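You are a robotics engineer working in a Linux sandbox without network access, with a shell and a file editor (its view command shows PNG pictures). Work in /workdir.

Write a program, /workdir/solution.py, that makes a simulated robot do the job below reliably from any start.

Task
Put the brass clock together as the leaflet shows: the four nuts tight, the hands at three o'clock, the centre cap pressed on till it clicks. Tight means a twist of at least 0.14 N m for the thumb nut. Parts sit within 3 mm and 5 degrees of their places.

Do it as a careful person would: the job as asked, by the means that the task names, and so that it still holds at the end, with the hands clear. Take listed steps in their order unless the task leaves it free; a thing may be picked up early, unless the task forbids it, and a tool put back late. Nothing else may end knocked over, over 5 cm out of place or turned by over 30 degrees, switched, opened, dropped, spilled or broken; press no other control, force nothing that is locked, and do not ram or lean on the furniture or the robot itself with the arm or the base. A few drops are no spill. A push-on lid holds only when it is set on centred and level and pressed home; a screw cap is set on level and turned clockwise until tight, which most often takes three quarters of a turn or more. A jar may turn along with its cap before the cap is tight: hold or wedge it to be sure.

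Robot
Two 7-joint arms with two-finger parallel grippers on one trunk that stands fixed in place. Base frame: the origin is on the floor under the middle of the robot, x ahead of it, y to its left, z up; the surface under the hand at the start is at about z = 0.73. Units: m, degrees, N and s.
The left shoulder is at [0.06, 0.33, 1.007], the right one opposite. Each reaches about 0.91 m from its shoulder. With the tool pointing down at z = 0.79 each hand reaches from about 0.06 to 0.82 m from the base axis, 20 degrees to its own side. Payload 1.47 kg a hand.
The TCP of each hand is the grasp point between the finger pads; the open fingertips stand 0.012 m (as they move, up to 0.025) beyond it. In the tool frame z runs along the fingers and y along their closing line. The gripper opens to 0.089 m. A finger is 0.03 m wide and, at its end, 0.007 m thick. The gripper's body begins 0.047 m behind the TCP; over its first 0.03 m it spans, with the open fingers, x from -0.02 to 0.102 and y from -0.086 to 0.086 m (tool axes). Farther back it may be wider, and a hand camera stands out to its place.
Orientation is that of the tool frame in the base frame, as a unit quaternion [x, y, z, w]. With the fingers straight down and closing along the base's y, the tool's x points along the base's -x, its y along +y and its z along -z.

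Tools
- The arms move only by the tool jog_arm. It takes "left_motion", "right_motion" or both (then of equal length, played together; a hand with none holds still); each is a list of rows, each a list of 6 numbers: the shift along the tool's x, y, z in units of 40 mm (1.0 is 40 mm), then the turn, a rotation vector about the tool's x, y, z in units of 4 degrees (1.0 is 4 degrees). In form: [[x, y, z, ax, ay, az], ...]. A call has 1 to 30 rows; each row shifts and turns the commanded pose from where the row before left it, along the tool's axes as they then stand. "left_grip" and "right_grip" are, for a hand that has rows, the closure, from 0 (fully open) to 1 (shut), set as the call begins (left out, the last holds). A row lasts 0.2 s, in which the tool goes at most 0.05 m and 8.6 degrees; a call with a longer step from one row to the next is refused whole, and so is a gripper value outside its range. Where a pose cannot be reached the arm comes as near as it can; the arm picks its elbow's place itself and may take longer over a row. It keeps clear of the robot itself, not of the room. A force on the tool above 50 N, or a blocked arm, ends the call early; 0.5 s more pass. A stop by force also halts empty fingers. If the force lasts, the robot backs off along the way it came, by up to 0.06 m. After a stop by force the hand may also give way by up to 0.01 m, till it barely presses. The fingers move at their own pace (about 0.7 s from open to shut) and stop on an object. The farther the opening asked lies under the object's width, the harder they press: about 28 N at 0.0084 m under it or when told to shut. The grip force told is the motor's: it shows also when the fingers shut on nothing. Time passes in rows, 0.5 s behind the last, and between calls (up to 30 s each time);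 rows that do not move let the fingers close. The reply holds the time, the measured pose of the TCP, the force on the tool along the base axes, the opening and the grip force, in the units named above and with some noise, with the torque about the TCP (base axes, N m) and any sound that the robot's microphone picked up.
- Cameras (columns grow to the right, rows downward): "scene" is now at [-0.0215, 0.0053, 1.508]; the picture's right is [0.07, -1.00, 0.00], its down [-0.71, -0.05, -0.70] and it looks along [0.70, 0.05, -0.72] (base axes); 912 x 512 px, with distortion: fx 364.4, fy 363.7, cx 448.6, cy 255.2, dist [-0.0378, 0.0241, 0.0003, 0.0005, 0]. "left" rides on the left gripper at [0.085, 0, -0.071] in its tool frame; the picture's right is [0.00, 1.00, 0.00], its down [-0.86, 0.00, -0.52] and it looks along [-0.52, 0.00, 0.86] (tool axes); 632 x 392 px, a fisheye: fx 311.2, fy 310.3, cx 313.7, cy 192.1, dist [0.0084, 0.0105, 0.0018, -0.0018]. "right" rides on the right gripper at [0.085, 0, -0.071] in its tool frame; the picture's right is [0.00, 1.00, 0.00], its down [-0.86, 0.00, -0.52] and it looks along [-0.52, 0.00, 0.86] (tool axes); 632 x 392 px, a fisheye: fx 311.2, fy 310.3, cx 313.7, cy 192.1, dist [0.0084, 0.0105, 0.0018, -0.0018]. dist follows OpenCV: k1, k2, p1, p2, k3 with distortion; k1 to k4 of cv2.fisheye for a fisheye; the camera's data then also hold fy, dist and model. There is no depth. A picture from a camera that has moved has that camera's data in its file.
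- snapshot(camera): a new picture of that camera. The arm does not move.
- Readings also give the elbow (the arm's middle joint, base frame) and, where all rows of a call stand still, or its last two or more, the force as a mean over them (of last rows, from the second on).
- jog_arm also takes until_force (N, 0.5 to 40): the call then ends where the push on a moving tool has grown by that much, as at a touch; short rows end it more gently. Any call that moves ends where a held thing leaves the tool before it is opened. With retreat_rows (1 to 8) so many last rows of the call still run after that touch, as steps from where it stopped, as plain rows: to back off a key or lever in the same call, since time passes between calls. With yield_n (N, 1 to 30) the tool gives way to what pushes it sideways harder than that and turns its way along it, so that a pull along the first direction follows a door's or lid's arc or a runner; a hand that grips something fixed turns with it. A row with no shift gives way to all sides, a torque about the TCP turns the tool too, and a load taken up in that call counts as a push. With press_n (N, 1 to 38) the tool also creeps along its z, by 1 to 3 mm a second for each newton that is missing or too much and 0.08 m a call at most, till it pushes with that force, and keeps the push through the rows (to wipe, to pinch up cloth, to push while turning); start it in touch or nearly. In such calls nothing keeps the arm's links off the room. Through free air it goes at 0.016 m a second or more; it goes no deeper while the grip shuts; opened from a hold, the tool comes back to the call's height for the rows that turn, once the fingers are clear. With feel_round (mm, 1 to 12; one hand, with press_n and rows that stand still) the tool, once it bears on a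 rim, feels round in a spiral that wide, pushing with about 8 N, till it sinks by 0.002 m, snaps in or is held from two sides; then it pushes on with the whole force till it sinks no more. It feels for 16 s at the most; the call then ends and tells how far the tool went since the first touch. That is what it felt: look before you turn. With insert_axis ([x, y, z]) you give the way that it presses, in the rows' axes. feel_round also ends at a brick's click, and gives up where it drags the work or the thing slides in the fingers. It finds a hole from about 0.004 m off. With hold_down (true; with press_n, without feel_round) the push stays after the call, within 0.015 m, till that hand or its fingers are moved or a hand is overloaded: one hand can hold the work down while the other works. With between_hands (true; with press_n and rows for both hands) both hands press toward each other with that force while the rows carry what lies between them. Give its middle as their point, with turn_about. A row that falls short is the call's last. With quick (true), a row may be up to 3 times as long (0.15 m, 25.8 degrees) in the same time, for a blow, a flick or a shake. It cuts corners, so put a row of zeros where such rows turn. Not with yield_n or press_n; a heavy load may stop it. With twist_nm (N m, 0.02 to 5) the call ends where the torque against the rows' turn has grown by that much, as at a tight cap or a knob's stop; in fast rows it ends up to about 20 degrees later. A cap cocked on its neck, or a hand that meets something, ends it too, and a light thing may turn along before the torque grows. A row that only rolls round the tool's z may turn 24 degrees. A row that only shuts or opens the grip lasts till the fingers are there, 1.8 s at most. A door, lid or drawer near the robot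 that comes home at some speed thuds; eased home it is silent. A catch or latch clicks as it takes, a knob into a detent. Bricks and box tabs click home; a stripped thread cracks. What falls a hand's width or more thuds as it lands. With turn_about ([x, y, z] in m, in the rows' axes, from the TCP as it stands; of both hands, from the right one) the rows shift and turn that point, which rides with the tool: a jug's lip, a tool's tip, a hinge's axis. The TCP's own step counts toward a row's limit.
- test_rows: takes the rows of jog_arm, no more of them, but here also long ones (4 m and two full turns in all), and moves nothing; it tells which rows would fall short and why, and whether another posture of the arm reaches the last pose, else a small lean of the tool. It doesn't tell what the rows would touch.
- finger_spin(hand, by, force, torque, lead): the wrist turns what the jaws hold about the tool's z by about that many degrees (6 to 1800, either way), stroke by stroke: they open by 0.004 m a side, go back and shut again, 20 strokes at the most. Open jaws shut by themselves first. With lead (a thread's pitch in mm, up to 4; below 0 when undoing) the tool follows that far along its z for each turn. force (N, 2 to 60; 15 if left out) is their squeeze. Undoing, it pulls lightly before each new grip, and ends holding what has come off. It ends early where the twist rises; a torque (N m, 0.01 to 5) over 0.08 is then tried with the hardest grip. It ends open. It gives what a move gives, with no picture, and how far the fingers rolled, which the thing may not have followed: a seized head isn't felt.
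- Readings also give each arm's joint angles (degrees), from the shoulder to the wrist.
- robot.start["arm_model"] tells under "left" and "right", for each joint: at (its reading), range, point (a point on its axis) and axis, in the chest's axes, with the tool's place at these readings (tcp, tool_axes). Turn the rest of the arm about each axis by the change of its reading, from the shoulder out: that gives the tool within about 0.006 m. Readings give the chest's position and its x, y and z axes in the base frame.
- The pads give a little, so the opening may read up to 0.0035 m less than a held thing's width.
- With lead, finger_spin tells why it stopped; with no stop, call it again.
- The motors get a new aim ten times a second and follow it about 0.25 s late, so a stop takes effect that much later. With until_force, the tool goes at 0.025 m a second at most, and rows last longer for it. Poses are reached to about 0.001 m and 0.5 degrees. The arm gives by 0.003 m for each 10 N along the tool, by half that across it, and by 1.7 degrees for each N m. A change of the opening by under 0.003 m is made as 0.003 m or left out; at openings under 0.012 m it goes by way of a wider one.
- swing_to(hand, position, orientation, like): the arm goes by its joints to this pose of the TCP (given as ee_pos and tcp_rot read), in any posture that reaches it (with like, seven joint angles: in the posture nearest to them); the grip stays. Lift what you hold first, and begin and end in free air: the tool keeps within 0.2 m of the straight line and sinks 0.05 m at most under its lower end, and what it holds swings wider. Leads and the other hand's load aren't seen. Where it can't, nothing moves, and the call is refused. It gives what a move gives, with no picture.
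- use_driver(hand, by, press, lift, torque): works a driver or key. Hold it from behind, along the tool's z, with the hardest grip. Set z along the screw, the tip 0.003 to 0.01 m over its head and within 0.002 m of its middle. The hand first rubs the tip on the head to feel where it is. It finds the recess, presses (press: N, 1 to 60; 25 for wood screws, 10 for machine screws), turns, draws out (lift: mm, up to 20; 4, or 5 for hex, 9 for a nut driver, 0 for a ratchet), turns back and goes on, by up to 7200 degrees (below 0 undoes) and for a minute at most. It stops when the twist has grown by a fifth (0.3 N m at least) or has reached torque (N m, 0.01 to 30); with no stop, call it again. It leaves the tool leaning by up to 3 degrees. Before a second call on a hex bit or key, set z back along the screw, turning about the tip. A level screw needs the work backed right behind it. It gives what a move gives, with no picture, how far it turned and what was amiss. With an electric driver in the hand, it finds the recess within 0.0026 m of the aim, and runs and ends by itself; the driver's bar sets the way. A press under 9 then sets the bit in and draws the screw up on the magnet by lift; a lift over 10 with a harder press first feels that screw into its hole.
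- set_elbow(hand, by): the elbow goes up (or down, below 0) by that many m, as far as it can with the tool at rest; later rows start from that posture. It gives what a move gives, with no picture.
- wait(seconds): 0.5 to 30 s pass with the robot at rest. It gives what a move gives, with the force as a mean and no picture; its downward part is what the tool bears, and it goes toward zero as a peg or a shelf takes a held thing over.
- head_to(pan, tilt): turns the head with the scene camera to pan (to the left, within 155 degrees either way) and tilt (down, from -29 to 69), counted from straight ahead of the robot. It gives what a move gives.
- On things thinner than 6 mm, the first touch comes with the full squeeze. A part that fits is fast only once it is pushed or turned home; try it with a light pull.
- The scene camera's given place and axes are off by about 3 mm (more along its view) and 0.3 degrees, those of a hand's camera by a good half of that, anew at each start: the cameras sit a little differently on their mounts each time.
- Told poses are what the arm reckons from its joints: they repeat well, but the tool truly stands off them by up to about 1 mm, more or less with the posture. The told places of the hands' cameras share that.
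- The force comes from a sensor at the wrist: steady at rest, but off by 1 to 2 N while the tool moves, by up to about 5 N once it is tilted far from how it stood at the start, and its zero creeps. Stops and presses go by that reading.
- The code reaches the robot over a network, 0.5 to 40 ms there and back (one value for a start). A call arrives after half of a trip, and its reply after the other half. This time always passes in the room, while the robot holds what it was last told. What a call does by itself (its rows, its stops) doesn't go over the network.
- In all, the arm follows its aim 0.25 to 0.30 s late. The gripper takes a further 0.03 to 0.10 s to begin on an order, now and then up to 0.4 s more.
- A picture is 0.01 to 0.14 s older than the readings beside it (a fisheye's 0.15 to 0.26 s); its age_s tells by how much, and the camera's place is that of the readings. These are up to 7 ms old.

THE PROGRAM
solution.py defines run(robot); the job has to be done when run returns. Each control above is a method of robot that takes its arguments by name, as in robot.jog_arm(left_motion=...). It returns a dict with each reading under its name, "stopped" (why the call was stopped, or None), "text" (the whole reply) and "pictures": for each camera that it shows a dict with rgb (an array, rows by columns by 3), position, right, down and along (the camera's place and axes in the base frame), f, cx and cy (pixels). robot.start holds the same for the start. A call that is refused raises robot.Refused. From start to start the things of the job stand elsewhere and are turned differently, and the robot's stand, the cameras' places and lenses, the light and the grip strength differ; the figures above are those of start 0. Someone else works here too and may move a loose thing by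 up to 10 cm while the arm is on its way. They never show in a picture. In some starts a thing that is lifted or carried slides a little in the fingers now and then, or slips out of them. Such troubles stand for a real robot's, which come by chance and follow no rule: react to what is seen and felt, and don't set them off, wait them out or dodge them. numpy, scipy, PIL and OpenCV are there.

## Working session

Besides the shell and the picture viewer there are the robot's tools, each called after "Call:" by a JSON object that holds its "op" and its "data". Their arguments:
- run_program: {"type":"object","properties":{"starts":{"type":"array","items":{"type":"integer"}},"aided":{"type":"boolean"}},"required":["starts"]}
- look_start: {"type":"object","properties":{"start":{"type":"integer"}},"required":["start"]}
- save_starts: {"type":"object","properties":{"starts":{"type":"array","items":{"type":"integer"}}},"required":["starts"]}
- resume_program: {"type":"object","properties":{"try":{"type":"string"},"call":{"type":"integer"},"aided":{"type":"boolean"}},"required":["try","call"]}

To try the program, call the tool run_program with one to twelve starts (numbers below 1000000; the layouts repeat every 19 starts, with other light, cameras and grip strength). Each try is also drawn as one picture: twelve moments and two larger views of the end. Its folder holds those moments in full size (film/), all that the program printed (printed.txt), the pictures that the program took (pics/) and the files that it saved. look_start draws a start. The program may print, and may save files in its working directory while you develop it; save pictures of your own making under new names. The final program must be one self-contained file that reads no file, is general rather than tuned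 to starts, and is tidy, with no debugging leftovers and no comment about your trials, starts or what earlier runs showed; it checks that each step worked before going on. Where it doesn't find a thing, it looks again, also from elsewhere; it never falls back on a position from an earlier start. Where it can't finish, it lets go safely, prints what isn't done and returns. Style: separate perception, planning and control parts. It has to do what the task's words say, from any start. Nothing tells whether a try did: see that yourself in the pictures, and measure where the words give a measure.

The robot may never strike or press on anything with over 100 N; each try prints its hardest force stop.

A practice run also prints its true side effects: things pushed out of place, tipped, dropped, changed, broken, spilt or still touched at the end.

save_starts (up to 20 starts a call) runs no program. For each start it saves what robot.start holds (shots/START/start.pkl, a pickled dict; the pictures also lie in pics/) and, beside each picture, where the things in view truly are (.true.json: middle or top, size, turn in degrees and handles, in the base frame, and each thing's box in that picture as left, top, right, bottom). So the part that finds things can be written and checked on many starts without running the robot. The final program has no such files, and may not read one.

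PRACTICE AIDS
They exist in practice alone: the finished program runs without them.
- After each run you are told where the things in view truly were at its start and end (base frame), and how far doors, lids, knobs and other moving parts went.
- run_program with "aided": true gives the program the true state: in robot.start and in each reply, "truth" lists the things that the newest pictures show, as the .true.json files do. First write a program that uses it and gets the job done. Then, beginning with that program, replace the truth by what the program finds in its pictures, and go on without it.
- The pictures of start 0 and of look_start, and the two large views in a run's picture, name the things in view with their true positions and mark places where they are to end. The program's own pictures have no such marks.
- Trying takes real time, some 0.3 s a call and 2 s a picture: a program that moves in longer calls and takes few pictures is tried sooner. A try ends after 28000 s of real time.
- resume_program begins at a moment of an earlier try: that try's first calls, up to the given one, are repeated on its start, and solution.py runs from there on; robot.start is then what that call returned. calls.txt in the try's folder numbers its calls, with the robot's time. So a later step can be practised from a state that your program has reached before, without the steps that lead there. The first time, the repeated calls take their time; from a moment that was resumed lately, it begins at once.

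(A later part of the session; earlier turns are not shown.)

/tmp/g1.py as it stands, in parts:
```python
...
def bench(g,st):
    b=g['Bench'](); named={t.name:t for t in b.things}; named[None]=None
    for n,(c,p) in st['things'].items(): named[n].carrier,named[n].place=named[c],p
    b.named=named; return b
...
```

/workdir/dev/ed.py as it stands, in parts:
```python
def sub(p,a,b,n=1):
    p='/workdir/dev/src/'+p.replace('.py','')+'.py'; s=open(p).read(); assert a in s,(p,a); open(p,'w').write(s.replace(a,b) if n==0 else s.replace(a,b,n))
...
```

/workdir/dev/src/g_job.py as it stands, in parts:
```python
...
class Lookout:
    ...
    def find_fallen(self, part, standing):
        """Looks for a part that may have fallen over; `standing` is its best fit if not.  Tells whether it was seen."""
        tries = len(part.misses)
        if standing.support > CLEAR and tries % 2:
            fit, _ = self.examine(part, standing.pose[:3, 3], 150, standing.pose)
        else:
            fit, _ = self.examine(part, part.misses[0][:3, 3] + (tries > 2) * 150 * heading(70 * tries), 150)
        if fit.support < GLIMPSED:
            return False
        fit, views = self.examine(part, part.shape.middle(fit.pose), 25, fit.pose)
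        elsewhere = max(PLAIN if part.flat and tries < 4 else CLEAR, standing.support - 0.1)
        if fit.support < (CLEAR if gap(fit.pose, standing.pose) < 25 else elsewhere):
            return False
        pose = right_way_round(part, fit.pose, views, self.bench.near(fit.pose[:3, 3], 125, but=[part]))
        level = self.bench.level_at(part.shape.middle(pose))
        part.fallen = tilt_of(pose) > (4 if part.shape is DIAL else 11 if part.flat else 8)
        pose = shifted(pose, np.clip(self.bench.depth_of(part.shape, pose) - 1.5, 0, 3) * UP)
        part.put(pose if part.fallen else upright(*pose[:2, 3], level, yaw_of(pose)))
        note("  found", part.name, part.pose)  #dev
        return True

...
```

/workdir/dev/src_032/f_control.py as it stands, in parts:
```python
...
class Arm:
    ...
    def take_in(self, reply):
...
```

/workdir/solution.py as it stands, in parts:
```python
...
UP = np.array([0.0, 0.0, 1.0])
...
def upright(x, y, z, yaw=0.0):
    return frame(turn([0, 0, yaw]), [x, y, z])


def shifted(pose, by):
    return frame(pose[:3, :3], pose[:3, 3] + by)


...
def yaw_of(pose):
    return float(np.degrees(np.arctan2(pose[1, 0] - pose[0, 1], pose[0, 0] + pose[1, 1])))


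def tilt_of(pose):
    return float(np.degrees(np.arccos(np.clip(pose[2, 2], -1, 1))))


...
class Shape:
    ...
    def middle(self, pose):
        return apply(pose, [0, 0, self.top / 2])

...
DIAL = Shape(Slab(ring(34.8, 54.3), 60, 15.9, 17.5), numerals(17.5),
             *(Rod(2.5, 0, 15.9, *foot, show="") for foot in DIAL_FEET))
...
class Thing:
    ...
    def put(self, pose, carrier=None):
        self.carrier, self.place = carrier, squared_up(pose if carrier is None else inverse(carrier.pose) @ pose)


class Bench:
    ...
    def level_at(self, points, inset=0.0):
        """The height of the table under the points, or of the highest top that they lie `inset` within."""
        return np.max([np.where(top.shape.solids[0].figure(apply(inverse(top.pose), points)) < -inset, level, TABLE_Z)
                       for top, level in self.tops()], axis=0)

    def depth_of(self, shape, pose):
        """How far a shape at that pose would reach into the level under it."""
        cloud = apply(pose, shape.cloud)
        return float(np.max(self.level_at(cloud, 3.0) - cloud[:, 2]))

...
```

```bash
cd /workdir; cat dev/src/e_planning.py
```

```text
# =============================================================================
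# Planning
# =============================================================================

SHOULDERS = {"left": np.array([60.0, 330.0, 1007.0]), "right": np.array([60.0, -330.0, 1007.0])}
HEADROOM, SIDE_ROOM = 16.0, 10.0                          # kept free under and beside what is carried
SAFE_Z = TABLE_Z + BACK_HEIGHT + CENTRE_TIP + HEADROOM    # nothing on the bench stands this high
SWING_Z = SAFE_Z + 150                                    # from here a move by the joints stays over that
LEAN_LIMITS = (-45, 65)                                   # between these the wrist turns a fallen part
CAMERA_AT = np.array([85.0, 0.0, -70.5])


def tool_axes(yaw, lean=0.0):
    """Fingers down, the camera's side toward `yaw`, the fingertips leaning that way."""
    return turn([0, 0, yaw]) @ turn([0, -lean, 0]) @ np.diag([1.0, -1.0, -1.0])


def lean_of(tool):
    return float(np.degrees(np.arctan2(tool[2, 0], -tool[2, 2])))


def spare_reach(side, tool):
    """How much farther the arm could stretch with the tool at this pose."""
    axis = tool[:3, 2]
    flange = tool[:3, 3] - 247 * axis - SHOULDERS[side]
    along = flange @ axis
    return 640 - float(np.hypot(along, norm(flange - along * axis) - 76))


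def upright_reach(side, point):
    """The spare reach of that arm with an upright tool over the point."""
    return spare_reach(side, frame(tool_axes(0), [*point[:2], SAFE_Z + 35]))


def within_reach(side, tool):
    """The pose, drawn toward that arm's shoulder as far as the arm needs."""
    inward = -heading(bearing(tool[:3, 3] - SHOULDERS[side]))
    poses = (shifted(tool, step * inward) for step in range(0, 300, 3))
    return next((pose for pose in poses if spare_reach(side, pose) > 0), tool)


def best_placed(point):
    """The arm that reaches the point most easily."""
    return max(SHOULDERS, key=lambda side: upright_reach(side, point))


def wrist_roll(side, tool):
    return wrap(bearing(tool[:3, 0]) - bearing(tool[:3, 3] - SHOULDERS[side]))


def grasp_pose(grip, spot, lean):
    """The tool's pose in the part's frame, with the pads' section through the held band centred on the spot."""
    x, y, yaw = spot
    axes, depth = tool_axes(yaw, lean), grip.depth + dict(zip(grip.leans, grip.deeper)).get(lean, 0.0)
    slope = np.tan(np.radians(lean))
    ahead = min(depth / max(slope, 1e-6), PAD_WIDTH * np.hypot(1, slope) - depth * slope)
    corner = np.array([x, y, grip.height - depth]) - heading(yaw) * (ahead - depth * slope) / 2
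    return frame(axes, corner + axes[:, 0] * PAD_WIDTH / 2 - axes[:, 2] * fingertip(grip.width))


def travel_height(tool, load=None):
    """The TCP's height at which the gripper and a held (shape, pose on the tool) pass over everything."""
    hanging = 0.0 if load is None else -float((apply(load[1], load[0].cloud) @ tool[2, :3]).min())
    return SAFE_Z + max(overhang(tool), hanging)


def rise_over(pose, boxes, points):
    """How far boxes in the frame of the pose must rise to pass over the points with room to spare."""
    up = np.where(np.abs(pose[2, :3]) < 1e-6, 1e-6, pose[2, :3])
    local = apply(inverse(pose), points)[:, None]
    first, second = (local - boxes[:, 0] + SIDE_ROOM) / up, (local - boxes[:, 1] - SIDE_ROOM) / up
    enter, leave = np.minimum(first, second).max(-1), np.maximum(first, second).min(-1)
    return leave[enter < leave].max(initial=-np.inf) + HEADROOM - SIDE_ROOM


def carrying_way(bench, part, tools, opening, arrival):
    """The tool poses, raised as far as the gripper and the held part need to pass over things, and to the arrival."""
    def least_height(tool):
        over_all = travel_height(tool, (part.shape, part.place))
        near = points[norm(points[:, :2] - tool[:2, 3]) < 150 + 330 * norm(tool[:2, 2])]
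        rise = max(rise_over(tool, gripper_boxes(opening), near), rise_over(tool @ part.place, own_box, near))
        return np.clip(tool[2, 3] + rise, over_all - SAFE_Z + TABLE_Z + HEADROOM, over_all)

    points = np.concatenate([thing.cloud for thing in bench.things if thing is not part])
    own_box = np.array([[part.shape.cloud.min(0), part.shape.cloud.max(0)]])
    heights = np.maximum.accumulate([tools[0][2, 3], *map(least_height, tools), arrival])[2:]
    ramp = 20.0 * np.arange(len(heights))
    heights = np.maximum.accumulate((heights - ramp)[::-1])[::-1] + ramp
    return list(map(at_height, tools, heights))


def viewing_pose(axes, point, height, off_fingers=17.0):
    """The tool pose at that height whose camera sees the point that many degrees off the fingers' direction."""
    ray = axes @ [-np.sin(np.radians(off_fingers)), 0, np.cos(np.radians(off_fingers))]
    camera = axes @ CAMERA_AT
    return frame(axes, point - ray * (point[2] - height - camera[2]) / ray[2] - camera)


def crowding(tool, opening, surroundings):
    """A cost for how near the gripper comes to things on its way down to the pose; infinite if it would touch."""
    cost, lowest = 0.0, tool[2, 3] - overhang(tool)
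    for shape, pose in surroundings:
        cloud = apply(pose, shape.cloud)
        cloud = cloud[cloud[:, 2] > lowest - 8]
        if len(cloud):
            swept = np.concatenate([cloud - rise * UP for rise in (0, 12, 24, 40)])
            nearest = clearance(tool, opening, swept[swept[:, 2] > lowest - 8])
            if nearest < 0.8:
                return np.inf
            cost += (8 - nearest) ** 2 / 8
    return cost


def stance_cost(side, tool, opening, surroundings, load=None):
    """The cost of bringing that arm's tool down to the pose."""
    raised = at_height(tool, max(tool[2, 3], travel_height(tool, load)))
    reach, roll = min(spare_reach(side, tool), spare_reach(side, raised)), abs(wrist_roll(side, tool))
    if reach < 0 or roll > 140:
        return np.inf
    return max(0.0, 20 - reach) / 10 + roll / 30 + crowding(tool, opening, surroundings)


def plan_stance(tools, opening, surroundings):
    """The easiest (side, tool pose) among the poses, or None."""
    stances = [(side, tool) for side in SHOULDERS for tool in tools]
    costs = [stance_cost(side, tool, opening, surroundings) for side, tool in stances]
    return stances[np.argmin(costs)] if np.isfinite(min(costs)) else None


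@dataclass
class Transfer:
    """How to take and carry a part."""
    side: str
    grasp: np.ndarray             # the tool's pose in the part's frame
    width: float                  # of the part between the pads
    opening: float                # of the jaws as they come down
    goal: np.ndarray = None       # the part's pose at the end


def plan_transfer(bench, part, goal, leans=None):
    """The cheapest way to carry the part to the goal, or None.  A round part may arrive at any turn."""
    def costs(side, pose, grasps):
        surroundings = bench.near(pose[:3, 3], 130, but=[part])
        return np.array([stance_cost(side, pose @ grasp, opening, surroundings, (part.shape, inverse(grasp)))
                         for grasp in grasps])

    best, best_cost, opening = None, np.inf, part.grip.width + JAW_ROOM
    for lean in leans or part.grip.leans:
        grasps = [grasp_pose(part.grip, spot, lean) for spot in part.grip.spots]
        for side in SHOULDERS:
            if 0.6 * lean >= best_cost:
                break
            taking = costs(side, part.pose, grasps)
            setting = costs(side, goal, grasps) if np.isfinite(taking).any() else taking
            first, last = (np.argmin(taking + setting),) * 2 if part.keyed else (taking.argmin(), setting.argmin())
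            cost = 0.6 * lean + taking[first] + setting[last]
            if cost < best_cost:
                end = goal @ grasps[last] @ inverse(grasps[first])
                best, best_cost = Transfer(side, grasps[first], part.grip.width, opening, end), cost
    return best


def righted(shape, grasp):
    """The most nearly upright pose, resting over the origin, to which the wrist can turn a part held by that grasp."""
    lean = lean_of(grasp)
    return shape.resting(turn((np.clip(lean, *LEAN_LIMITS) - lean) * grasp[:3, 1]))


def fallen_grasps(bench, part, width, low, high, x=0.0, y=0.0):
    """Yields (cost, grasp) for the ways to take a fallen part across a round piece of it that has that width."""
    shape, tip, axis, aside = part.shape, fingertip(width), part.pose[:3, 2], part.pose[:3, :2] @ [x, y]
    band = apply(part.pose, [x, y, 0] + np.arange(low + 0.5, high)[:, None] * UP)
    wider = apply(part.pose, shape.cloud[norm(shape.cloud[:, :2] - [x, y]) > width / 2 + 1.6])
    yaws = bearing(axis) + np.arange(0, 360, 20 if abs(axis[2]) > 0.93 else 180)
    for yaw, lean in product(yaws, range(LEAN_LIMITS[0], LEAN_LIMITS[1] + 1, 10)):
        axes = tool_axes(yaw, lean)
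        axes = turn(np.degrees(np.cross(axis, axes[:, 1]) * (axis @ axes[:, 1]))) @ axes
        below = overhang(frame(axes, 0))
        for point, across, depth in product(band if part.flat else band[1::4], (-11, 0, 11), (3.5, 7, 12)):
            tool = frame(axes, point - axes @ [across, 0, tip - depth])
            grasp, held = inverse(part.pose) @ tool, apply(inverse(tool), band)
            overlap = np.sum((np.abs(held[:, 0]) < PAD_WIDTH / 2 - 2) & (held[:, 2] < tip - 2))
            if overlap < min(3, len(band)) or tool[2, 3] - below < bench.level_at(point) + 1.2:
                continue
            end, room = righted(shape, grasp), clearance(tool, width, wider)
            over_table = (end @ grasp)[2, 3] - overhang(end @ grasp)
            if room > 1.2 and over_table > -3:
                strain = (abs(lean - 10) + abs(lean_of(end @ grasp) - 10)) / 15
                hold = (norm(point - aside - shape.middle(part.pose)) / 10 + (norm(aside) + aside @ axes[:, 2]) / 3
                        + max(0, 12 - overlap))
                yield tilt_of(end) / 2 + strain + hold + 2 * max(0, 3.5 - room) + 3 * max(0, 2 - over_table), grasp


def pick_up_ways(bench, part):
    """(cost, grasp, width) for the ways to take a fallen part: by its tube, across its rim, or the dial by a foot."""
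    shape, grip = part.shape, part.grip
    if part not in bench.may_topple:
        return []
    if shape is DIAL and tilt_of(part.pose) < 45:
        grasps = [(lean, grasp_pose(grip, spot, lean)) for lean in grip.leans for spot in grip.spots]
        return [(lean / 2 + tilt_of(part.pose @ grasp @ inverse(frame(tool_axes(0), 0))) / 5, grasp, grip.width)
                for lean, grasp in grasps]
    rods = [(2 * rod.radius, rod.low, rod.high, *rod.centre[:2]) for rod in shape.solids if isinstance(rod, Rod)]
    if shape not in (DIAL, NUT, CAP):
        rims = [rod for rod in rods if rod[0] > 2 * max(shape.radius - 1, grip.width)]
        rods = [(grip.width, 0, shape.top), *rims]
    elif shape is not DIAL:
        rods = [(grip.width, *max(rods)[1:])]
    return [(cost, grasp, rod[0]) for rod in rods for cost, grasp in fallen_grasps(bench, part, *rod)]


def plan_pick_up(bench, part):
    """The cheapest way to take a fallen part so that it can be stood up; or None."""
    shape, wide = part.shape, [] if part.flat else [(3, min(2 * part.shape.radius + 10, FULL_OPENING))]
    options = [(cost + extra, grasp, width, opening) for cost, grasp, width in pick_up_ways(bench, part)
               for extra, opening in ((0, width + 10), (6, width + 5), *wide)]
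    best, best_cost, surroundings = None, np.inf, bench.near(part.pose[:3, 3], 330)
    for (cost, grasp, width, opening), side in product(sorted(options, key=lambda option: option[0]), SHOULDERS):
        if cost > best_cost:
            break
        cost += stance_cost(side, part.pose @ grasp, opening, surroundings, (shape, inverse(grasp)))
        if cost < best_cost:
            best, best_cost = Transfer(side, grasp, width, opening), cost
    return best


def tool_for(part, goal):
    """The tool's pose that brings the held part to the goal.  A round part keeps its present turn."""
    return (goal if part.keyed else upright(*goal[:3, 3], yaw_of(part.pose))) @ inverse(part.place)


def descent(start, end, slow_at, fast=4.5):
    """Heights from start down to end, a millimetre apart near the given ones."""
    heights = [start]
    while heights[-1] > end + 0.05:
        room = min(heights[-1] - z - 2.5 if heights[-1] > z - 2.5 else np.inf for z in slow_at + [end])
        heights.append(max(end, heights[-1] - np.clip(room, 1.0, fast)))
    return heights[1:]


def footprint(thing):
    """Points that outline the thing from above."""
    return thing.cloud[:, :2]


def clock_clearance(poses, obstacles):
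    """The least distance from the back plate's outline, at any of the poses, to the obstacle points."""
    outline = BACK_PLATE.solids[0].figure
    return min(outline((obstacles - pose[:2, 3]) @ pose[:2, :2]).min() for pose in poses)


def between(start, end, step=8.0):
    """Upright poses along the straight way from one to the other."""
    swing = wrap(yaw_of(end) - yaw_of(start))
    shares = np.linspace(0, 1, int(max(gap(start, end), 1.7 * abs(swing)) / step) + 2)
    return [upright(*(start[:3, 3] + share * (end - start)[:3, 3]), yaw_of(start) + share * swing) for share in shares]


def reach_shortage(clock):
    """How far the arms are from reaching every part of a clock there with an upright tool and room to spare."""
    studs = apply(clock, np.pad(STUDS, ((0, 0), (0, 1))))
    spares = [upright_reach(best_placed(stud), stud) for stud in studs]
    spares += [upright_reach(side, clock[:3, 3]) for side in SHOULDERS] + [upright_reach("right", studs[1])]
    return sum(max(0.0, 25 - value) + 10 * max(0.0, -value) for value in spares)


def plan_work_spot(bench):
    """Poses that lead the back plate to where the arms can work on it best."""
    start = bench.clock.pose
    obstacles = np.concatenate([footprint(thing) for thing in bench.things
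                                if thing.carrier is None and thing not in (bench.clock, bench.cap)])
    obstacles = obstacles[norm(obstacles - (start[:2, 3] - [90, 0])) < 330]
    rim = BACK_PLATE.solids[0].rim
    squeeze = min(6.0, clock_clearance([start], obstacles) - 1)
    spots = []
    for x in np.arange(560, 760, 8.0):
        for y in np.arange(-100, 200, 8.0):
            for yaw in (-20, -10, 0, 10, 20):
                spot = upright(x, y, start[2, 3], yaw)
                room = min(clock_clearance([spot], obstacles), bench.table.from_edge(apply(spot, rim)).min() + 5)
                if room > 8:
                    spots.append((reach_shortage(spot) + 2 * max(0.0, 20 - room) + abs(yaw) / 2 + gap(spot, start) / 20,
                                  spot))
    spots.sort(key=lambda entry: entry[0])
    for _, spot in spots[:150]:
        middle = between(start, spot)[len(between(start, spot)) // 2]
        for way in [[spot]] + [[shifted(middle, [0, aside, 0]), spot] for aside in (15, -15, 30, -30, 50, -50)]:
            poses = [pose for a, b in zip([start] + way, way) for pose in between(a, b)]
            if clock_clearance(poses, obstacles) > squeeze:
                return way
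    return []


def plan_parking(bench, part, avoid, sides):
    """Bare spots on the table for the part, the best first: clear of the points to avoid, in reach of those arms."""
    points = np.stack(np.meshgrid(np.arange(500, 800, 10.0), np.arange(-550, 600, 10.0), [TABLE_Z]), -1).reshape(-1, 3)
    taken = cKDTree(np.concatenate([avoid] + [footprint(thing) for thing in bench.things if thing is not part]))
    room = np.min([bench.table.room(points), bench.table.from_edge(points) - 12, taken.query(points[:, :2])[0]], axis=0)
    room -= part.shape.radius
    for index in np.argsort(norm(points - part.pose[:3, 3]) + 20 * np.maximum(0, 30 - room)):
        if room[index] > 8 and max(upright_reach(side, points[index]) for side in sides) > 5:
            yield upright(*points[index], yaw_of(part.pose))


def toppling_cost(side, pose, surroundings):
    """A cost for how a part would lie that topples from this pose.

    It is best across the arm's way, its top a little toward the robot, with room for the hand to come at that end.
    """
    lie = bearing(pose[:3, 2])
    tools = [frame(tool_axes(way + 180, LEAN_LIMITS[1]), pose[:3, 3] + 60 * heading(way) + 22 * UP)
             for way in (lie - 12, lie + 12)]
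    return (abs(abs(wrap(lie - bearing(pose[:3, 3] - SHOULDERS[side]))) - 115) / 6
            + sum(min(crowding(tool, 30, surroundings), 10.0) for tool in tools))


def plan_setting_down(bench, part, avoid):
    """The pose in which a held part is best set on the table, clear of the points to avoid; or None."""
    def cost(goal):
        setting = stance_cost(side, goal @ grasp, part.release_opening, surroundings, (part.shape, part.place))
        if tilt_of(goal) < 5 or setting == np.inf:
            return setting
        return setting + toppling_cost(side, goal, surroundings) + max(0.0, 50 - spare_reach(side, goal @ grasp)) / 3

    side, grasp = part.carrier.side, inverse(part.place)
    for limit in (9, 30):
        for spot in islice(plan_parking(bench, part, avoid, [side]), 0, 200, 5):
            surroundings = bench.near(spot[:3, 3], 330, but=[part])
            goal = min((upright(*spot[:3, 3], yaw) @ righted(part.shape, grasp) for yaw in range(-180, 180, 15)),
                       key=cost)
            if cost(goal) < limit:
                return goal
    return None
```

```bash
cd /workdir; cat dev/src/f_control.py; sed -n 260,400p runs/034_start205/notes.txt | cut -c1-190
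```

```text
# =============================================================================
# Control
# =============================================================================

GIVE = 0.7                        # mm for each N by which a pressing tool stays behind its aim


class Setback(Exception):
    """A step went wrong in a way that a fresh try may mend."""


class FellShort(Setback):
    """An arm has not got to where it was sent."""


class Missing(Setback):
    """A thing is not where it was thought to be."""

    def __init__(self, thing):
        super().__init__(f"the {thing.name} is not where it was")
        self.thing = thing


class Arm:
    """One arm.

    `pose` is where the tool is; rows are counted from `aim`, where it is held to be.
    `wound` is how far the wrist's last joint is turned clockwise.
    `clicks` counts the catches that were heard to take, less those heard to pop open.
    """
    USUAL_JOINTS = [0, 0, 0, 100, 0, 45, 0]

    def __init__(self, robot, side):
        self.robot, self.side, self.clicks = robot, side, 0
        self.take_in(robot.start)
        self.aim, self.commanded_axes = self.read.copy(), self.read[:3, :3]
        self.mounts = [inverse(self.read) @ told_pose(robot.start["pictures"][side])]
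        self.fix, self.calibrated = np.eye(4), False

    def take_in(self, reply):
        self.reply = reply
        self.read = frame(Rotation.from_quat(reply[self.side + "_tcp_rot"]).as_matrix(),
                          1000 * np.array(reply[self.side + "_ee_pos"]))
        self.opening = 1000 * reply[self.side + "_grip_width"]
        self.joints = np.array(reply[self.side + "_joint angles"])
        self.wound = self.joints[-1] * (1 if self.side == "right" else -1)
        self.force = np.array(reply[self.side + "_force"])
        sounds = " ".join(re.findall(r"heard:.*", reply["text"]))
        self.clicks += sounds.count("snap") + sounds.count("click") - sounds.count("pop")

    @property
    def pose(self):
        return frame(self.aim[:3, :3], self.read[:3, 3])

    @property
    def wrist_roll(self):
        """The tool's roll from the arm's plane, counted past half a turn where the wrist is wound that far."""
        return wrap(wrist_roll(self.side, self.aim) + self.wound) - self.wound

    @property
    def cramped(self):
        """Whether the arm is twisted far out of its usual posture, or its wrist is bent backward."""
        return np.abs(self.joints[[0, 2, 4]]).max() > 110 or self.joints[5] < -30

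    @property
    def mount(self):
        samples = np.array(self.mounts)
        return frame(Rotation.from_matrix(samples[:, :3, :3]).mean().as_matrix(), samples[:, :3, 3].mean(0))

    def trust_reading(self, tolerance=0.8):
        """Takes the measured pose as the aim, after a move that did not end where it was sent."""
        if norm(turn_vector(self.read[:3, :3] @ self.aim[:3, :3].T)) >= tolerance:
            self.aim, self.commanded_axes = self.read.copy(), self.read[:3, :3]
        self.aim = self.pose

    def follow(self, poses, opening=None, **options):
        """Plays one row for each pose.  Gives the reason if the call was stopped."""
        rows, aim, axes = [], self.aim, self.commanded_axes
        for pose in poses:
            change = pose[:3, :3] @ aim[:3, :3].T
            rows.append([*axes.T @ (pose - aim)[:3, 3] / 40, *axes.T @ turn_vector(change) / 4])
            aim, axes = pose, Rotation.from_matrix(change @ axes).as_matrix()
        options[self.side + "_motion"] = np.round(rows, 6).tolist()
        if opening is not None:
            options[self.side + "_grip"] = float(np.clip(1 - opening / FULL_OPENING, 0, 1))
        self.take_in(self.robot.jog_arm(**options))
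        self.aim, self.commanded_axes, stopped = aim, axes, self.reply["stopped"] or ""
        if stopped or norm((self.read - self.aim)[:3, 3]) > 5:
            self.trust_reading(0.0 if "now the measured one" in stopped else 0.8)
        if "left the tool" in stopped:
            raise Setback(f"what the {self.side} hand held has slipped out")
        return stopped

    def way_to(self, target, pace):
        """Poses on the straight way to the target, easing in and out; `pace` is the mean step between them."""
        start, shoulder = self.aim, SHOULDERS[self.side]
        sweep = (wrist_roll(self.side, target) - self.wrist_roll
                 + wrap(bearing(target[:3, 3] - shoulder) - bearing(start[:3, 3] - shoulder)))
        tilt = turn_vector(turn(-sweep * UP) @ target[:3, :3] @ start[:3, :3].T)
        count = int(max(norm((target - start)[:3, 3]) / pace, (abs(sweep) + norm(tilt)) / 5.3)) + 2
        shares = np.arange(1, count + 1) / count
        return [frame(turn(share * sweep * UP) @ turn(share * tilt) @ start[:3, :3],
                      start[:3, 3] + share * (target - start)[:3, 3]) for share in shares ** 2 * (3 - 2 * shares)]

    def go_along(self, poses, opening=None, slack=8.0):
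        """Follows poses that lie in free air."""
        for first in range(0, len(poses), 30):
            if self.follow(poses[first:first + 30], opening):
                raise Setback(f"the {self.side} arm was stopped: {self.reply['stopped']}")
            if norm((self.pose - poses[:first + 30][-1])[:3, 3]) > slack:
                raise FellShort(f"the {self.side} arm fell short of its target")

    def move(self, target, opening=None, pace=30.0, slack=8.0):
        self.go_along(self.way_to(target, pace), opening, slack)

    def swing(self, target):
        """Goes to the target by the joints, into the arm's usual posture; stays where it is if there is no such way."""
        with suppress(self.robot.Refused):
            self.take_in(self.robot.swing_to(hand=self.side, position=(target[:3, 3] / 1000).tolist(),
                                             like=self.USUAL_JOINTS,
                                          orientation=Rotation.from_matrix(target[:3, :3]).as_quat().tolist()))
            self.aim, self.commanded_axes = target, target[:3, :3]
            self.trust_reading()

    def home_in(self, target, drop):
        """Comes down on the target from `drop` over it in short steps, taking out the arm's error at each."""
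        for gain, share in ((0.8, 1.0), (0.7, 0.5), (0.5, 0.0)):
            self.move(shifted(target, share * drop * UP), pace=6.0)
            self.learn_bias(gain)

    def learn_bias(self, gain):
        self.aim = shifted(self.aim, gain * (self.pose - self.aim)[:3, 3])

    def roll(self, angle, **options):
        """Turns the tool clockwise about its own axis.  Gives the reason if it was stopped."""
        start, count = self.aim, int(abs(angle) / 23) + 1
        stopped = self.follow([start @ upright(0, 0, 0, angle * step / count) for step in range(1, count + 1)],
                              **options)
        if "press_n" in options:
            self.aim = at_height(self.aim, self.read[2, 3])
        return stopped

    def press(self, rows, **options):
        """Presses downward for so many still rows; the aim is then where the tool would go if nothing held it."""
        self.follow([self.aim] * rows, **options)
        self.aim = at_height(self.aim, self.read[2, 3] - GIVE * max(0.0, self.force[2]))

    def push(self, force):
        """Presses with that force for a moment, and comes back."""
        start = self.aim
        self.press(14, press_n=force)
        note("    push", force, (self.read - start)[:3, 3], self.force, self.reply["stopped"])  #dev
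        self.move(start, pace=6.0)

    def feel_round(self, radius):
        """Feels round under a light push for the way in, sinks as far as it goes, and eases off."""
        self.press(2, press_n=6.0, feel_round=radius, insert_axis=(self.commanded_axes.T @ -UP).tolist())
        self.aim = at_height(self.pose, self.aim[2, 3])
        self.follow([self.pose])

    def held_fast(self):
        """Tells by a light pull whether what the jaws hold is fast."""
        start, push = self.aim, max(0.0, self.force[2])
        fast = self.follow([shifted(start, z * UP) for z in np.arange(1, 6 + GIVE * push)], until_force=push + 2.5)
        self.aim = at_height(start, self.read[2, 3])
        return bool(fast) and self.read[2, 3] < start[2, 3] + 2.5

    def spin_home(self, angle, torque, lead):
        """Turns a nut on, stroke by stroke.  Gives the reason if that ended early."""
        self.take_in(self.robot.finger_spin(hand=self.side, by=angle, torque=torque, lead=lead))
        self.trust_reading(0.0)
        return self.reply["stopped"] or ""

    def feel_down(self, heights, force=3.0):
        """Sinks through the heights, one a row, till something pushes back.  Tells whether it did."""
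        line = self.aim
        for first in range(0, len(heights), 30):
            if self.follow([at_height(line, z) for z in heights[first:first + 30]], until_force=force):
                self.aim = at_height(line, self.read[2, 3])
                return True
        return False

    def set_jaws(self, opening):
        self.follow([self.aim], opening)

    def rest(self, seconds=0.5):
        self.take_in(self.robot.wait(seconds=seconds))

    def look(self):
        """A picture by the hand's camera, once the arm is still."""
        self.rest()
        picture = self.robot.snapshot(camera=self.side)["pictures"][self.side]
        if not self.calibrated:
            self.mounts.append(inverse(self.read) @ told_pose(picture))
        tool = told_pose(picture) @ inverse(self.mount)
        self.read = frame(tool[:3, :3], (tool + self.read)[:3, 3] / 2)
        self.aim = frame(tool[:3, :3], self.aim[:3, 3])
        view = View(picture, self.read, self.mount, self.fix, self.opening)
        dev_view(self, picture, view)  #dev
        return view


class Rig:
    """Both arms, and how they get about over the bench."""
    RESTING = {"left": frame(tool_axes(0), [500, 360, 960]), "right": frame(tool_axes(0), [500, -360, 960])}

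    def __init__(self, robot, bench):
        self.bench, self.arms = bench, {side: Arm(robot, side) for side in SHOULDERS}

    def held_by(self, arm):
        return next(iter(self.bench.riders(arm)), None)

    def load_of(self, arm):
        part = self.held_by(arm)
        return part and (part.shape, part.place)

    def arm_over(self, thing):
        """The arm that is over the thing, or None."""
        return next((arm for arm in self.arms.values() if gap(arm.pose, thing.pose) < 60), None)

    def clicks(self):
        return sum(arm.clicks for arm in self.arms.values())

    def get_ready(self):
        for arm in self.arms.values():
            arm.swing(self.RESTING[arm.side])

    def rise(self, arm, pace=15.0):
        height = travel_height(arm.aim, self.load_of(arm))
        if arm.aim[2, 3] < height - 2:
            arm.move(at_height(arm.aim, height), pace=pace)

    def pass_over(self, arm, target, opening=None, slack=8.0):
        """Brings the arm over everything to the target: straight, or where that strains it, higher up by its joints."""
        opening, pace = (None, 20.0) if self.held_by(arm) else (opening, 30.0)
        self.rise(arm)
        with suppress(FellShort):
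            arm.move(target, opening, pace)
            if not arm.cramped:
                return
        arm.move(within_reach(arm.side, at_height(arm.aim, SWING_Z)), pace=pace, slack=40.0)
        for pose in (self.RESTING[arm.side], target):
            arm.swing(within_reach(arm.side, at_height(pose, SWING_Z)))
            note("  SWUNG", arm.side, arm.joints, arm.pose)  #dev
        arm.move(target, opening, pace, slack)

    def withdraw(self, arm):
        resting = self.RESTING[arm.side]
        if norm((arm.aim - resting)[:3, 3]) > 10:
            self.pass_over(arm, resting)
            arm.swing(resting)

    def make_way_for(self, arm):
        for other in self.arms.values():
            if other is not arm:
                self.withdraw(other)

    def travel(self, arm, target, opening=None, slack=8.0):
        """Brings the arm to the target, with the other arm out of its way."""
        self.make_way_for(arm)
        self.pass_over(arm, target, opening, slack)

    def carry(self, arm, target):
        """Draws the held part off its place and brings the tool to or over the target, no higher than need be."""
        self.make_way_for(arm)
        level = [arm.aim, *arm.way_to(at_height(target, arm.aim[2, 3]), 20.0)]
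        way = carrying_way(self.bench, self.held_by(arm), level, arm.opening, target[2, 3])
        note("  carry", np.array([pose[2, 3] for pose in way]).round() - arm.aim[2, 3].round())  #dev
        with suppress(FellShort):
            arm.move(way[0], pace=6.0)
            arm.go_along(way[1:])
            if not arm.cramped:
                return
        self.pass_over(arm, at_height(target, travel_height(target, self.load_of(arm))))

    def look(self, arm):
        view = arm.look()
        view.load = self.load_of(arm)
        return view

    def look_at(self, arm, axes, point, opening=None, off_fingers=17.0):
        """A view of the point from just over everything, by a tool with those axes, as nearly as the arm gets there."""
        height = travel_height(frame(axes, 0), self.load_of(arm))
        self.travel(arm, within_reach(arm.side, viewing_pose(axes, point, height, off_fingers)), opening, slack=60.0)
        return self.look(arm)

    def look_ahead(self, arm, spot):
        """A wide view of the table ahead of the spot."""
        tool = frame(tool_axes(0, 42), spot)
        self.travel(arm, at_height(tool, max(spot[2], travel_height(tool, self.load_of(arm)))), FULL_OPENING)
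        return self.look(arm)

    def reach_down(self, arm, tool, opening, top):
        """Brings the open jaws down to the tool pose, round a thing whose top is at that height."""
        arm.move(at_height(tool, arm.aim[2, 3]), opening)
        clear = max(top, tool[2, 3] - 20) + overhang(tool) + 3
        arm.home_in(at_height(tool, clear), min(10.0, arm.aim[2, 3] - clear))
        if arm.feel_down(descent(clear, tool[2, 3], [tool[2, 3]], 2.5)) and arm.pose[2, 3] > tool[2, 3] + 1.5:
            raise Setback("the fingers met something on their way down")


c1862 v403 take minute hand right yaw 34 lean 0 (592.31 -306.99 744.01 yaw 34.07) s0.95 n102 [0.01 0.09 0.01]
c1870 v404   gripped w 13.9 off [0.54 -0.28 -0.59] F [-0.50 -0.80 1.10] (591.79 -307.08 743.99 yaw 38.11) s0.77 n94 moved [-0.52 -0.09 -0.01]
c1870 v404   in hand [-1.03 0.07 22.80] plan [0.00 0.00 22.20]
c1870 v404   carry [27.00 27.00 27.00 27.00 27.00 27.00 27.00 27.00 27.00 27.00 44.00 64.00 84.00 84.00 85.00 105.00 108.00 108.00 108.00 108.00]
c1874 v405   hold 0.81 unmoved 0.79 ref 0.77 103 [-0.01 0.12 0.22] [-0.07 -1.41 -0.29]
c1874 v405   clock (615.49 35.90 745.87 yaw -7.80) s0.58 n645 [-0.00 0.06 -0.13]
c1878 v406   hold 0.80 unmoved 0.79 ref 0.77 103 [-0.01 0.12 0.20] [-0.04 -1.30 -0.27]
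c1878 v406   clock (615.53 35.90 745.74 yaw -7.85) s0.60 n639 [0.03 0.00 -0.26]
c1882 v406   sink 3.00 [0.06 0.45 -3.40] F [-0.60 -0.60 0.90]
c1887 v407   clock (615.36 35.82 745.73 yaw -7.74) s0.58 n655 [-0.17 -0.08 -0.27]
c1887 v407   seated 0.54 109 (0.00 -0.24 -0.16 yaw 0.70)
c1887 v407 == done put on the minute hand t=4474
c1890 v408   clock (616.02 36.25 745.74 yaw -8.17) s0.67 n430 [0.66 0.44 -0.26]
c1890 v408   turn hour hand 0.28 11 (169.72 409.32 -80.91 yaw -158.79)
c1890 v408   turn minute hand 0.12 4 (-0.01 -0.01 -0.01 yaw -29.33)
c1893 v409   clock (616.21 35.88 745.46 yaw -8.18) s0.64 n611 [0.19 -0.38 -0.54]
c1893 v409   turn hour hand 0.00 0 (169.32 409.04 -81.00 yaw -157.91)
c1893 v409   turn minute hand 0.75 109 (0.48 0.47 -0.15 yaw -38.89)
c1896 v410   clock (616.45 35.38 745.88 yaw -7.85) s0.93 n118 [0.24 -0.49 -0.12]
c1896 v410   turn hour hand 0.00 0 (171.23 407.75 -81.00 yaw -158.24)
c1896 v410   turn minute hand 0.00 0 (0.00 -0.00 0.00 yaw -0.00)
c1896 v410 SETBACK the hour hand is not to be seen
c1901 v411   clock (616.08 36.27 745.77 yaw -8.26) s0.68 n434 [-0.37 0.89 -0.23]
c1901 v411   turn hour hand 0.20 9 (169.10 409.50 -80.96 yaw -159.64)
c1901 v411   turn minute hand 0.20 5 (-0.01 -0.01 -0.01 yaw -28.47)
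c1904 v412   clock (616.34 35.60 745.44 yaw -8.16) s0.67 n609 [0.25 -0.68 -0.56]
c1904 v412   turn hour hand 0.00 0 (169.25 408.80 -81.00 yaw -157.94)
c1904 v412   turn minute hand 0.67 109 (0.19 0.13 -0.17 yaw -24.62)
c1907 v413   clock (616.52 35.40 745.89 yaw -7.86) s0.93 n111 [0.18 -0.20 -0.11]
c1907 v413   turn hour hand 0.00 0 (171.20 407.71 -81.00 yaw -158.24)
c1907 v413   turn minute hand 0.00 0 (0.00 -0.00 0.00 yaw -0.00)
c1907 v413 SETBACK the hour hand is not to be seen
c1912 v414   clock (616.07 36.19 745.75 yaw -8.19) s0.68 n431 [-0.45 0.79 -0.25]
c1912 v414   turn hour hand 0.24 10 (169.54 409.29 -80.97 yaw -159.74)
c1912 v414   turn minute hand 0.12 4 (-0.01 -0.02 -0.01 yaw -29.61)
c1915 v415   clock (616.34 35.88 745.44 yaw -8.25) s0.64 n611 [0.27 -0.31 -0.56]
c1915 v415   turn hour hand 0.00 0 (168.87 409.11 -81.00 yaw -157.85)
c1915 v415   turn minute hand 0.79 109 (0.64 0.55 -0.33 yaw -39.19)
c1918 v416   clock (616.29 35.48 745.89 yaw -7.85) s0.90 n118 [-0.06 -0.40 -0.11]
c1918 v416   turn hour hand 0.00 0 (171.27 407.94 -81.00 yaw -158.24)
c1918 v416   turn minute hand 0.00 0 (0.00 0.00 0.00 yaw -0.00)
c1918 v416 SETBACK the hour hand is not to be seen
c1923 v417   clock (615.96 36.46 745.78 yaw -8.17) s0.67 n429 [-0.33 0.98 -0.22]
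c1923 v417   turn hour hand 0.20 8 (169.94 409.37 -80.97 yaw -159.35)
c1923 v417   turn minute hand 0.16 5 (-0.01 -0.01 -0.00 yaw -36.69)
c1926 v418   clock (616.05 35.73 745.40 yaw -8.14) s0.64 n610 [0.10 -0.73 -0.60]
c1926 v418   turn hour hand 0.00 0 (169.48 409.04 -81.00 yaw -157.96)
c1926 v418   turn minute hand 0.66 109 (0.22 0.13 -0.20 yaw -32.99)
c1929 v419   clock (616.26 35.41 745.89 yaw -7.88) s0.93 n117 [0.21 -0.32 -0.11]
c1929 v419   turn hour hand 0.00 0 (171.03 408.03 -81.00 yaw -158.22)
c1929 v419   turn minute hand 0.00 0 (0.00 -0.00 0.00 yaw -0.00)
c1929 v419 SETBACK the hour hand is not to be seen
c1934 v420   clock (615.88 36.44 745.78 yaw -8.16) s0.68 n430 [-0.38 1.03 -0.22]
c1934 v420   turn hour hand 0.24 8 (169.96 409.42 -80.94 yaw -160.55)
c1934 v420   turn minute hand 0.16 5 (-0.00 -0.01 -0.01 yaw -28.22)
c1937 v421   clock (616.07 35.69 745.39 yaw -8.00) s0.67 n598 [0.19 -0.75 -0.61]
c1937 v421   turn hour hand 0.00 0 (170.43 408.61 -81.00 yaw -158.10)
c1937 v421   turn minute hand 0.65 109 (0.06 -0.06 -0.23 yaw -24.28)
c1940 v422   clock (616.44 35.39 745.90 yaw -7.92) s0.93 n113 [0.37 -0.29 -0.10]
c1940 v422   turn hour hand 0.00 0 (170.76 407.97 -81.00 yaw -158.18)
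c1940 v422   turn minute hand 0.00 0 (0.00 0.00 0.00 yaw -0.00)
c1940 v422 SETBACK the hour hand is not to be seen
c1940 v422 GAVE UP
c1947 v423 take cap right yaw 0 lean 0 (709.03 -79.34 730.00 yaw -15.00) s0.74 n50 [-0.97 0.66 0.00]
c1955 v424   gripped w 14.8 off [0.47 0.37 -0.26] F [-0.50 -0.80 1.00] (709.31 -79.74 730.02 yaw -15.00) s0.62 n34 moved [0.27 -0.40 0.02]
c1955 v424   in hand [-0.20 -0.10 21.64] plan [0.00 0.00 21.40]
c1963 v425 DROP cap (28.55 -25.91 106.58 yaw 20.39 tilt 1.8) [([648.0, 23.0, 769.0], -136.0, 0)]
c1963 v425 SETBACK dropped for the test
c1965 v425 LOST cap (640.91 6.08 851.28 yaw 12.28 tilt 2.0)
c1985 v430 find cap (711.39 78.89 730.00 yaw -0.00) s0.44 n50 (640.91 6.08 744.00 yaw 0.00) s0.00 n0 (559.81 -63.31 744.00 yaw 0.00) s0.39 n49 was (640.91 6.08 730.00 yaw 12.28)
c1994 v433   examined cap (641.27 3.30 794.51 yaw 0.06 tilt 5.9) s0.75 n116 middle [641.93 3.35 800.98] heading 4
c2003 v436   examined cap (641.31 3.68 793.83 yaw -0.03 tilt 6.9) s0.68 n101 middle [642.08 3.54 800.28] heading -11
c2003 v436 SETBACK the cap is not where it was
c2021 v440 find cap (698.26 86.33 730.00 yaw -0.00) s0.58 n50 (640.91 6.08 744.00 yaw 0.00) s0.00 n0 (559.64 -63.22 744.00 yaw 0.00) s0.35 n49 was (640.91 6.08 730.00 yaw 12.28)
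c2030 v443   examined cap (641.33 3.77 794.46 yaw -20.05 tilt 5.6) s0.73 n120 middle [641.91 3.52 800.93] heading -24
c2039 v446   examined cap (641.20 3.60 794.20 yaw -19.92 tilt 6.6) s0.61 n115 middle [641.95 3.59 800.66] heading -1
c2039 v446 SETBACK the cap is not where it was
c2057 v450 find cap (701.99 -42.01 730.00 yaw -0.00) s0.38 n50 (557.68 236.65 744.00 yaw 0.00) s0.47 n49 (547.63 -319.99 744.00 yaw -0.00) s0.47 n49 was (698.26 86.33 730.00 yaw -0.00)
c2068 v453   examined cap (641.60 3.16 794.55 yaw 39.85 tilt 2.8) s0.84 n77 middle [641.90 3.25 801.05] heading 17
c2079 v456   examined cap (641.99 4.38 794.47 yaw 20.18 tilt 3.7) s0.72 n123 middle [641.82 4.00 800.96] heading -115
c2079 v456 SETBACK the cap is not where it was
c2097 v460 find cap (708.50 75.93 730.00 yaw -0.00) s0.40 n50 (558.50 239.26 744.00 yaw -0.00) s0.44 n50 (548.19 -317.68 744.00 yaw -0.00) s0.36 n50 was (698.26 86.33 730.00 yaw -0.00)
c2108 v463   examined cap (669.14 -38.18 805.98 yaw 37.27 tilt 169.9) s0.56 n107 middle [668.17 -37.58 799.58] heading 148
c2117 v466   examined cap (685.19 -17.78 751.82 yaw 170.44 tilt 77.3) s0.38 n64 middle [678.96 -16.61 753.25] heading 169
c2117 v466 SETBACK the cap is not where it was
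c2117 v466 GAVE UP
c2121 v466 SETBACK the cap is not where it was
c2139 v470 find cap (575.98 128.11 730.00 yaw 0.00) s0.40 n50 (560.13 238.02 744.00 yaw -0.00) s0.46 n50 (548.37 -318.54 744.00 yaw -0.00) s0.38 n50 was (698.26 86.33 730.00 yaw -0.00)
c2150 v473   examined cap (641.39 5.49 794.89 yaw -79.37 tilt 12.3) s0.73 n59 middle [642.15 4.33 801.24] heading -57
c2161 v476   examined cap (642.41 4.17 793.66 yaw 20.12 tilt 6.3) s0.73 n108 middle [641.79 3.82 800.12] heading -151
c2161 v476   holes None -0.12
c2161 v476   found cap (642.41 4.17 795.00 yaw 20.12)
c2161 v476 SETBACK the cap is not where it was
c2179 v480 find cap (702.02 -45.29 730.00 yaw 0.00) s0.54 n50 (558.35 236.31 744.00 yaw -0.00) s0.51 n49 (547.76 -320.13 744.00 yaw 0.00) s0.39 n49 was (642.41 4.17 795.00 yaw 20.12)
c2188 v483   examined cap (641.97 3.84 795.51 yaw -19.94 tilt 4.2) s0.88 n73 middle [642.43 3.73 801.99] heading -13
c2197 v486   examined cap (642.29 4.28 793.54 yaw 60.00 tilt 6.2) s0.70 n108 middle [641.84 3.74 800.00] heading -129
c2197 v486   holes None -0.12
c2197 v486   found cap (642.29 4.28 795.00 yaw 60.00)
c2197 v486 SETBACK the cap is not where it was
c2215 v490 find cap (712.00 78.50 730.00 yaw -0.00) s0.42 n50 (558.26 238.78 744.00 yaw -0.00) s0.44 n50 (560.15 -65.12 744.00 yaw 0.00) s0.27 n49 was (642.29 4.28 795.00 yaw 60.00)
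c2224 v493   examined cap (641.72 3.72 794.82 yaw -139.55 tilt 3.6) s0.88 n75 middle [641.92 3.36 801.30] heading -60
c2233 v496   examined cap (641.14 3.71 793.94 yaw -139.41 tilt 6.9) s0.70 n108 middle [641.88 3.45 800.39] heading -19
c2233 v496   holes None -0.05
c2233 v496   found cap (641.14 3.71 795.00 yaw -139.41)
c2233 v496 SETBACK the cap is not where it was
c2238 v496   SWUNG left [1.30 -6.50 -4.90 118.30 -0.70 68.40 -3.50] (500.00 360.40 1001.80 yaw 0.00 tilt 180.0)
c2239 v496   SWUNG left [-28.90 -5.80 57.20 129.00 -42.80 21.90 65.30] (559.40 79.70 1001.90 yaw 180.00 tilt 138.0)
c2255 v500 find cap (563.70 126.94 730.00 yaw 0.00) s0.68 n50 (559.94 237.59 744.00 yaw -0.00) s0.38 n50 (548.47 -318.57 744.00 yaw -0.00) s0.30 n50 was (641.14 3.71 795.00 yaw -139.41)
c2266 v503   examined cap (641.04 3.59 795.33 yaw 20.01 tilt 2.3) s0.82 n92 middle [641.26 3.47 801.82] heading -28
c2277 v506   examined cap (640.92 4.02 793.83 yaw 20.03 tilt 7.2) s0.69 n102 middle [641.69 3.73 800.28] heading -21
c2277 v506   holes None -0.07
c2277 v506   found cap (640.92 4.02 795.00 yaw 20.03)
c2277 v506 SETBACK the cap is not where it was
c2277 v506 GAVE UP
c2283 v506 END []
```

```bash
cd /workdir; cat > /tmp/e.py <<'EOF'
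exec(open('/workdir/dev/ed.py').read())
sub('g_job.py', '''        level = self.bench.level_at(part.shape.middle(pose))
        part.fallen = tilt_of(pose) > (4 if part.shape is DIAL else 11 if part.flat else 8)
        pose = shifted(pose, np.clip(self.bench.depth_of(part.shape, pose) - 1.5, 0, 3) * UP)
        part.put(pose if part.fallen else upright(*pose[:2, 3], level, yaw_of(pose)))
''', '''        level = self.bench.level_at(part.shape.middle(pose))
        height = level if abs(pose[2, 3] - level) < 5 else pose[2, 3]
        part.fallen = tilt_of(pose) > (4 if part.shape is DIAL else 11 if part.flat else 8)
        pose = shifted(pose, np.clip(self.bench.depth_of(part.shape, pose) - 1.5, 0, 3) * UP)
        part.put(pose if part.fallen else upright(*pose[:2, 3], height, yaw_of(pose)))
''')
sub('f_control.py', '''            self.take_in(self.robot.swing_to(hand=self.side, position=(target[:3, 3] / 1000).tolist(),
                                             like=self.USUAL_JOINTS,
                                          orientation=Rotation.from_matrix(target[:3, :3]).as_quat().tolist()))
''', '''            self.take_in(self.robot.swing_to(hand=self.side, position=(target[:3, 3] / 1000).tolist(),
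                                             orientation=Rotation.from_matrix(target[:3, :3]).as_quat().tolist(),
                                             like=self.USUAL_JOINTS))
''')
EOF
python /tmp/e.py; cat dev/ed.py; python dev/build.py final; python dev/lint.py; awk 'length>120{print FILENAME": "FNR": "length}' solution.py; grep -n "dev\|note(" solution.py; wc -l solution.py; sed -n 1,160p solution.py
```

```text
def sub(p,a,b,n=1):
    p='/workdir/dev/src/'+p.replace('.py','')+'.py'; s=open(p).read(); assert a in s,(p,a); open(p,'w').write(s.replace(a,b) if n==0 else s.replace(a,b,n))
def between(p,a,b,new):
    p='/workdir/dev/src/'+p.replace('.py','')+'.py'; s=open(p).read(); i=s.index(a); j=s.index(b,i) if b else len(s); open(p,'w').write(s[:i]+new+s[j:])
unknown attrs ['Refused', 'finger_spin', 'jog_arm', 'snapshot', 'swing_to', 'wait']
unused ['_', 'run']
lines 2333 long 0
2333 solution.py
"""Assembles the brass skeleton clock.

Lengths are in mm and angles in degrees, save where the robot is spoken to.
A pose is a 4 x 4 matrix.  The file has these parts: geometry, models of the
kit and the gripper, perception, planning, control, and the job itself.
"""
import re
from collections import Counter
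from contextlib import suppress
from copy import copy
from dataclasses import dataclass, field, replace
from functools import cached_property, partial
from itertools import islice, product

import cv2
import numpy as np
from scipy import fft
from scipy.ndimage import minimum_filter
from scipy.optimize import least_squares
from scipy.spatial import cKDTree
from scipy.spatial.transform import Rotation


# =============================================================================
# Geometry
# =============================================================================

UP = np.array([0.0, 0.0, 1.0])


def frame(axes, origin):
    pose = np.eye(4)
    pose[:3, :3], pose[:3, 3] = axes, origin
    return pose


def turn(vector):
    """The rotation matrix of a rotation vector in degrees."""
    return Rotation.from_rotvec(np.radians(vector)).as_matrix()


def turn_vector(axes):
    return np.degrees(Rotation.from_matrix(axes[:3, :3]).as_rotvec())


def upright(x, y, z, yaw=0.0):
    return frame(turn([0, 0, yaw]), [x, y, z])


def shifted(pose, by):
    return frame(pose[:3, :3], pose[:3, 3] + by)


def at_height(pose, z):
    return shifted(pose, UP * (z - pose[2, 3]))


def nudged(pose, step, about):
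    """The pose after a shift and turn (six numbers) in the frame `about`."""
    return about @ frame(turn(step[3:]), step[:3]) @ inverse(about) @ pose


def squared_up(pose):
    """The pose without the skew that rounding leaves in its axes."""
    return frame(Rotation.from_matrix(pose[:3, :3]).as_matrix(), pose[:3, 3])


def inverse(pose):
    return frame(pose[:3, :3].T, -pose[:3, :3].T @ pose[:3, 3])


def apply(pose, points):
    return np.asarray(points, float) @ pose[:3, :3].T + pose[:3, 3]


def yaw_of(pose):
    return float(np.degrees(np.arctan2(pose[1, 0] - pose[0, 1], pose[0, 0] + pose[1, 1])))


def tilt_of(pose):
    return float(np.degrees(np.arccos(np.clip(pose[2, 2], -1, 1))))


def heading(angle):
    return np.array([np.cos(np.radians(angle)), np.sin(np.radians(angle)), 0.0])


def bearing(vector):
    return float(np.degrees(np.arctan2(vector[1], vector[0])))


def wrap(angle):
    return (angle + 180.0) % 360.0 - 180.0


def norm(vectors):
    return np.linalg.norm(vectors, axis=-1)


def gap(a, b):
    """The level distance between two poses."""
    return float(norm(a[:2, 3] - b[:2, 3]))


# Flat figures, as functions that give the signed distance from their outline.

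def disc(x, y, radius):
    return lambda p: np.hypot(p[..., 0] - x, p[..., 1] - y) - radius


def ring(inner, outer):
    return lambda p: np.abs(np.hypot(p[..., 0], p[..., 1]) - (inner + outer) / 2) - (outer - inner) / 2


def oblong(x, y, half_x, half_y, corner=0.0):
    def distance(p):
        q = np.abs(p[..., :2] - [x, y]) - [half_x - corner, half_y - corner]
        return norm(np.maximum(q, 0)) + np.minimum(q.max(-1), 0) - corner
    return distance


def bar(start, end, width):
    start, span = np.array(start, float), np.subtract(end, start)

    def distance(p):
        q = p[..., :2] - start
        return norm(q - np.clip(q @ span / (span @ span), 0, 1)[..., None] * span) - width / 2
    return distance


def kite(x, back, front, half_width):
    def distance(p):
        return np.max([(side * (p[..., 0] - x) * half_width + (np.abs(p[..., 1]) - half_width) * length)
                       / np.hypot(length, half_width) for side, length in ((-1, back), (1, front))], axis=0)
    return distance


def union(*figures):
    return lambda p: np.min([figure(p) for figure in figures], axis=0)


def cut(figure, *holes):
    return lambda p: np.maximum(figure(p), -union(*holes)(p))


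# =============================================================================
# Shapes: solids whose edges are looked for in pictures and kept clear of
# =============================================================================

STEP, GOLD_LINE, DARK_LINE = 0, 1, -1


@dataclass
class Edges:
    """Points on a shape's edges, the edges' directions, and their kinds."""
    points: np.ndarray
    along: np.ndarray
    kind: np.ndarray

    @staticmethod
```

```bash
cd /workdir; cp solution.py dev/final_035.py; cp -r dev/src dev/src_035
```

```text
(no output)
```

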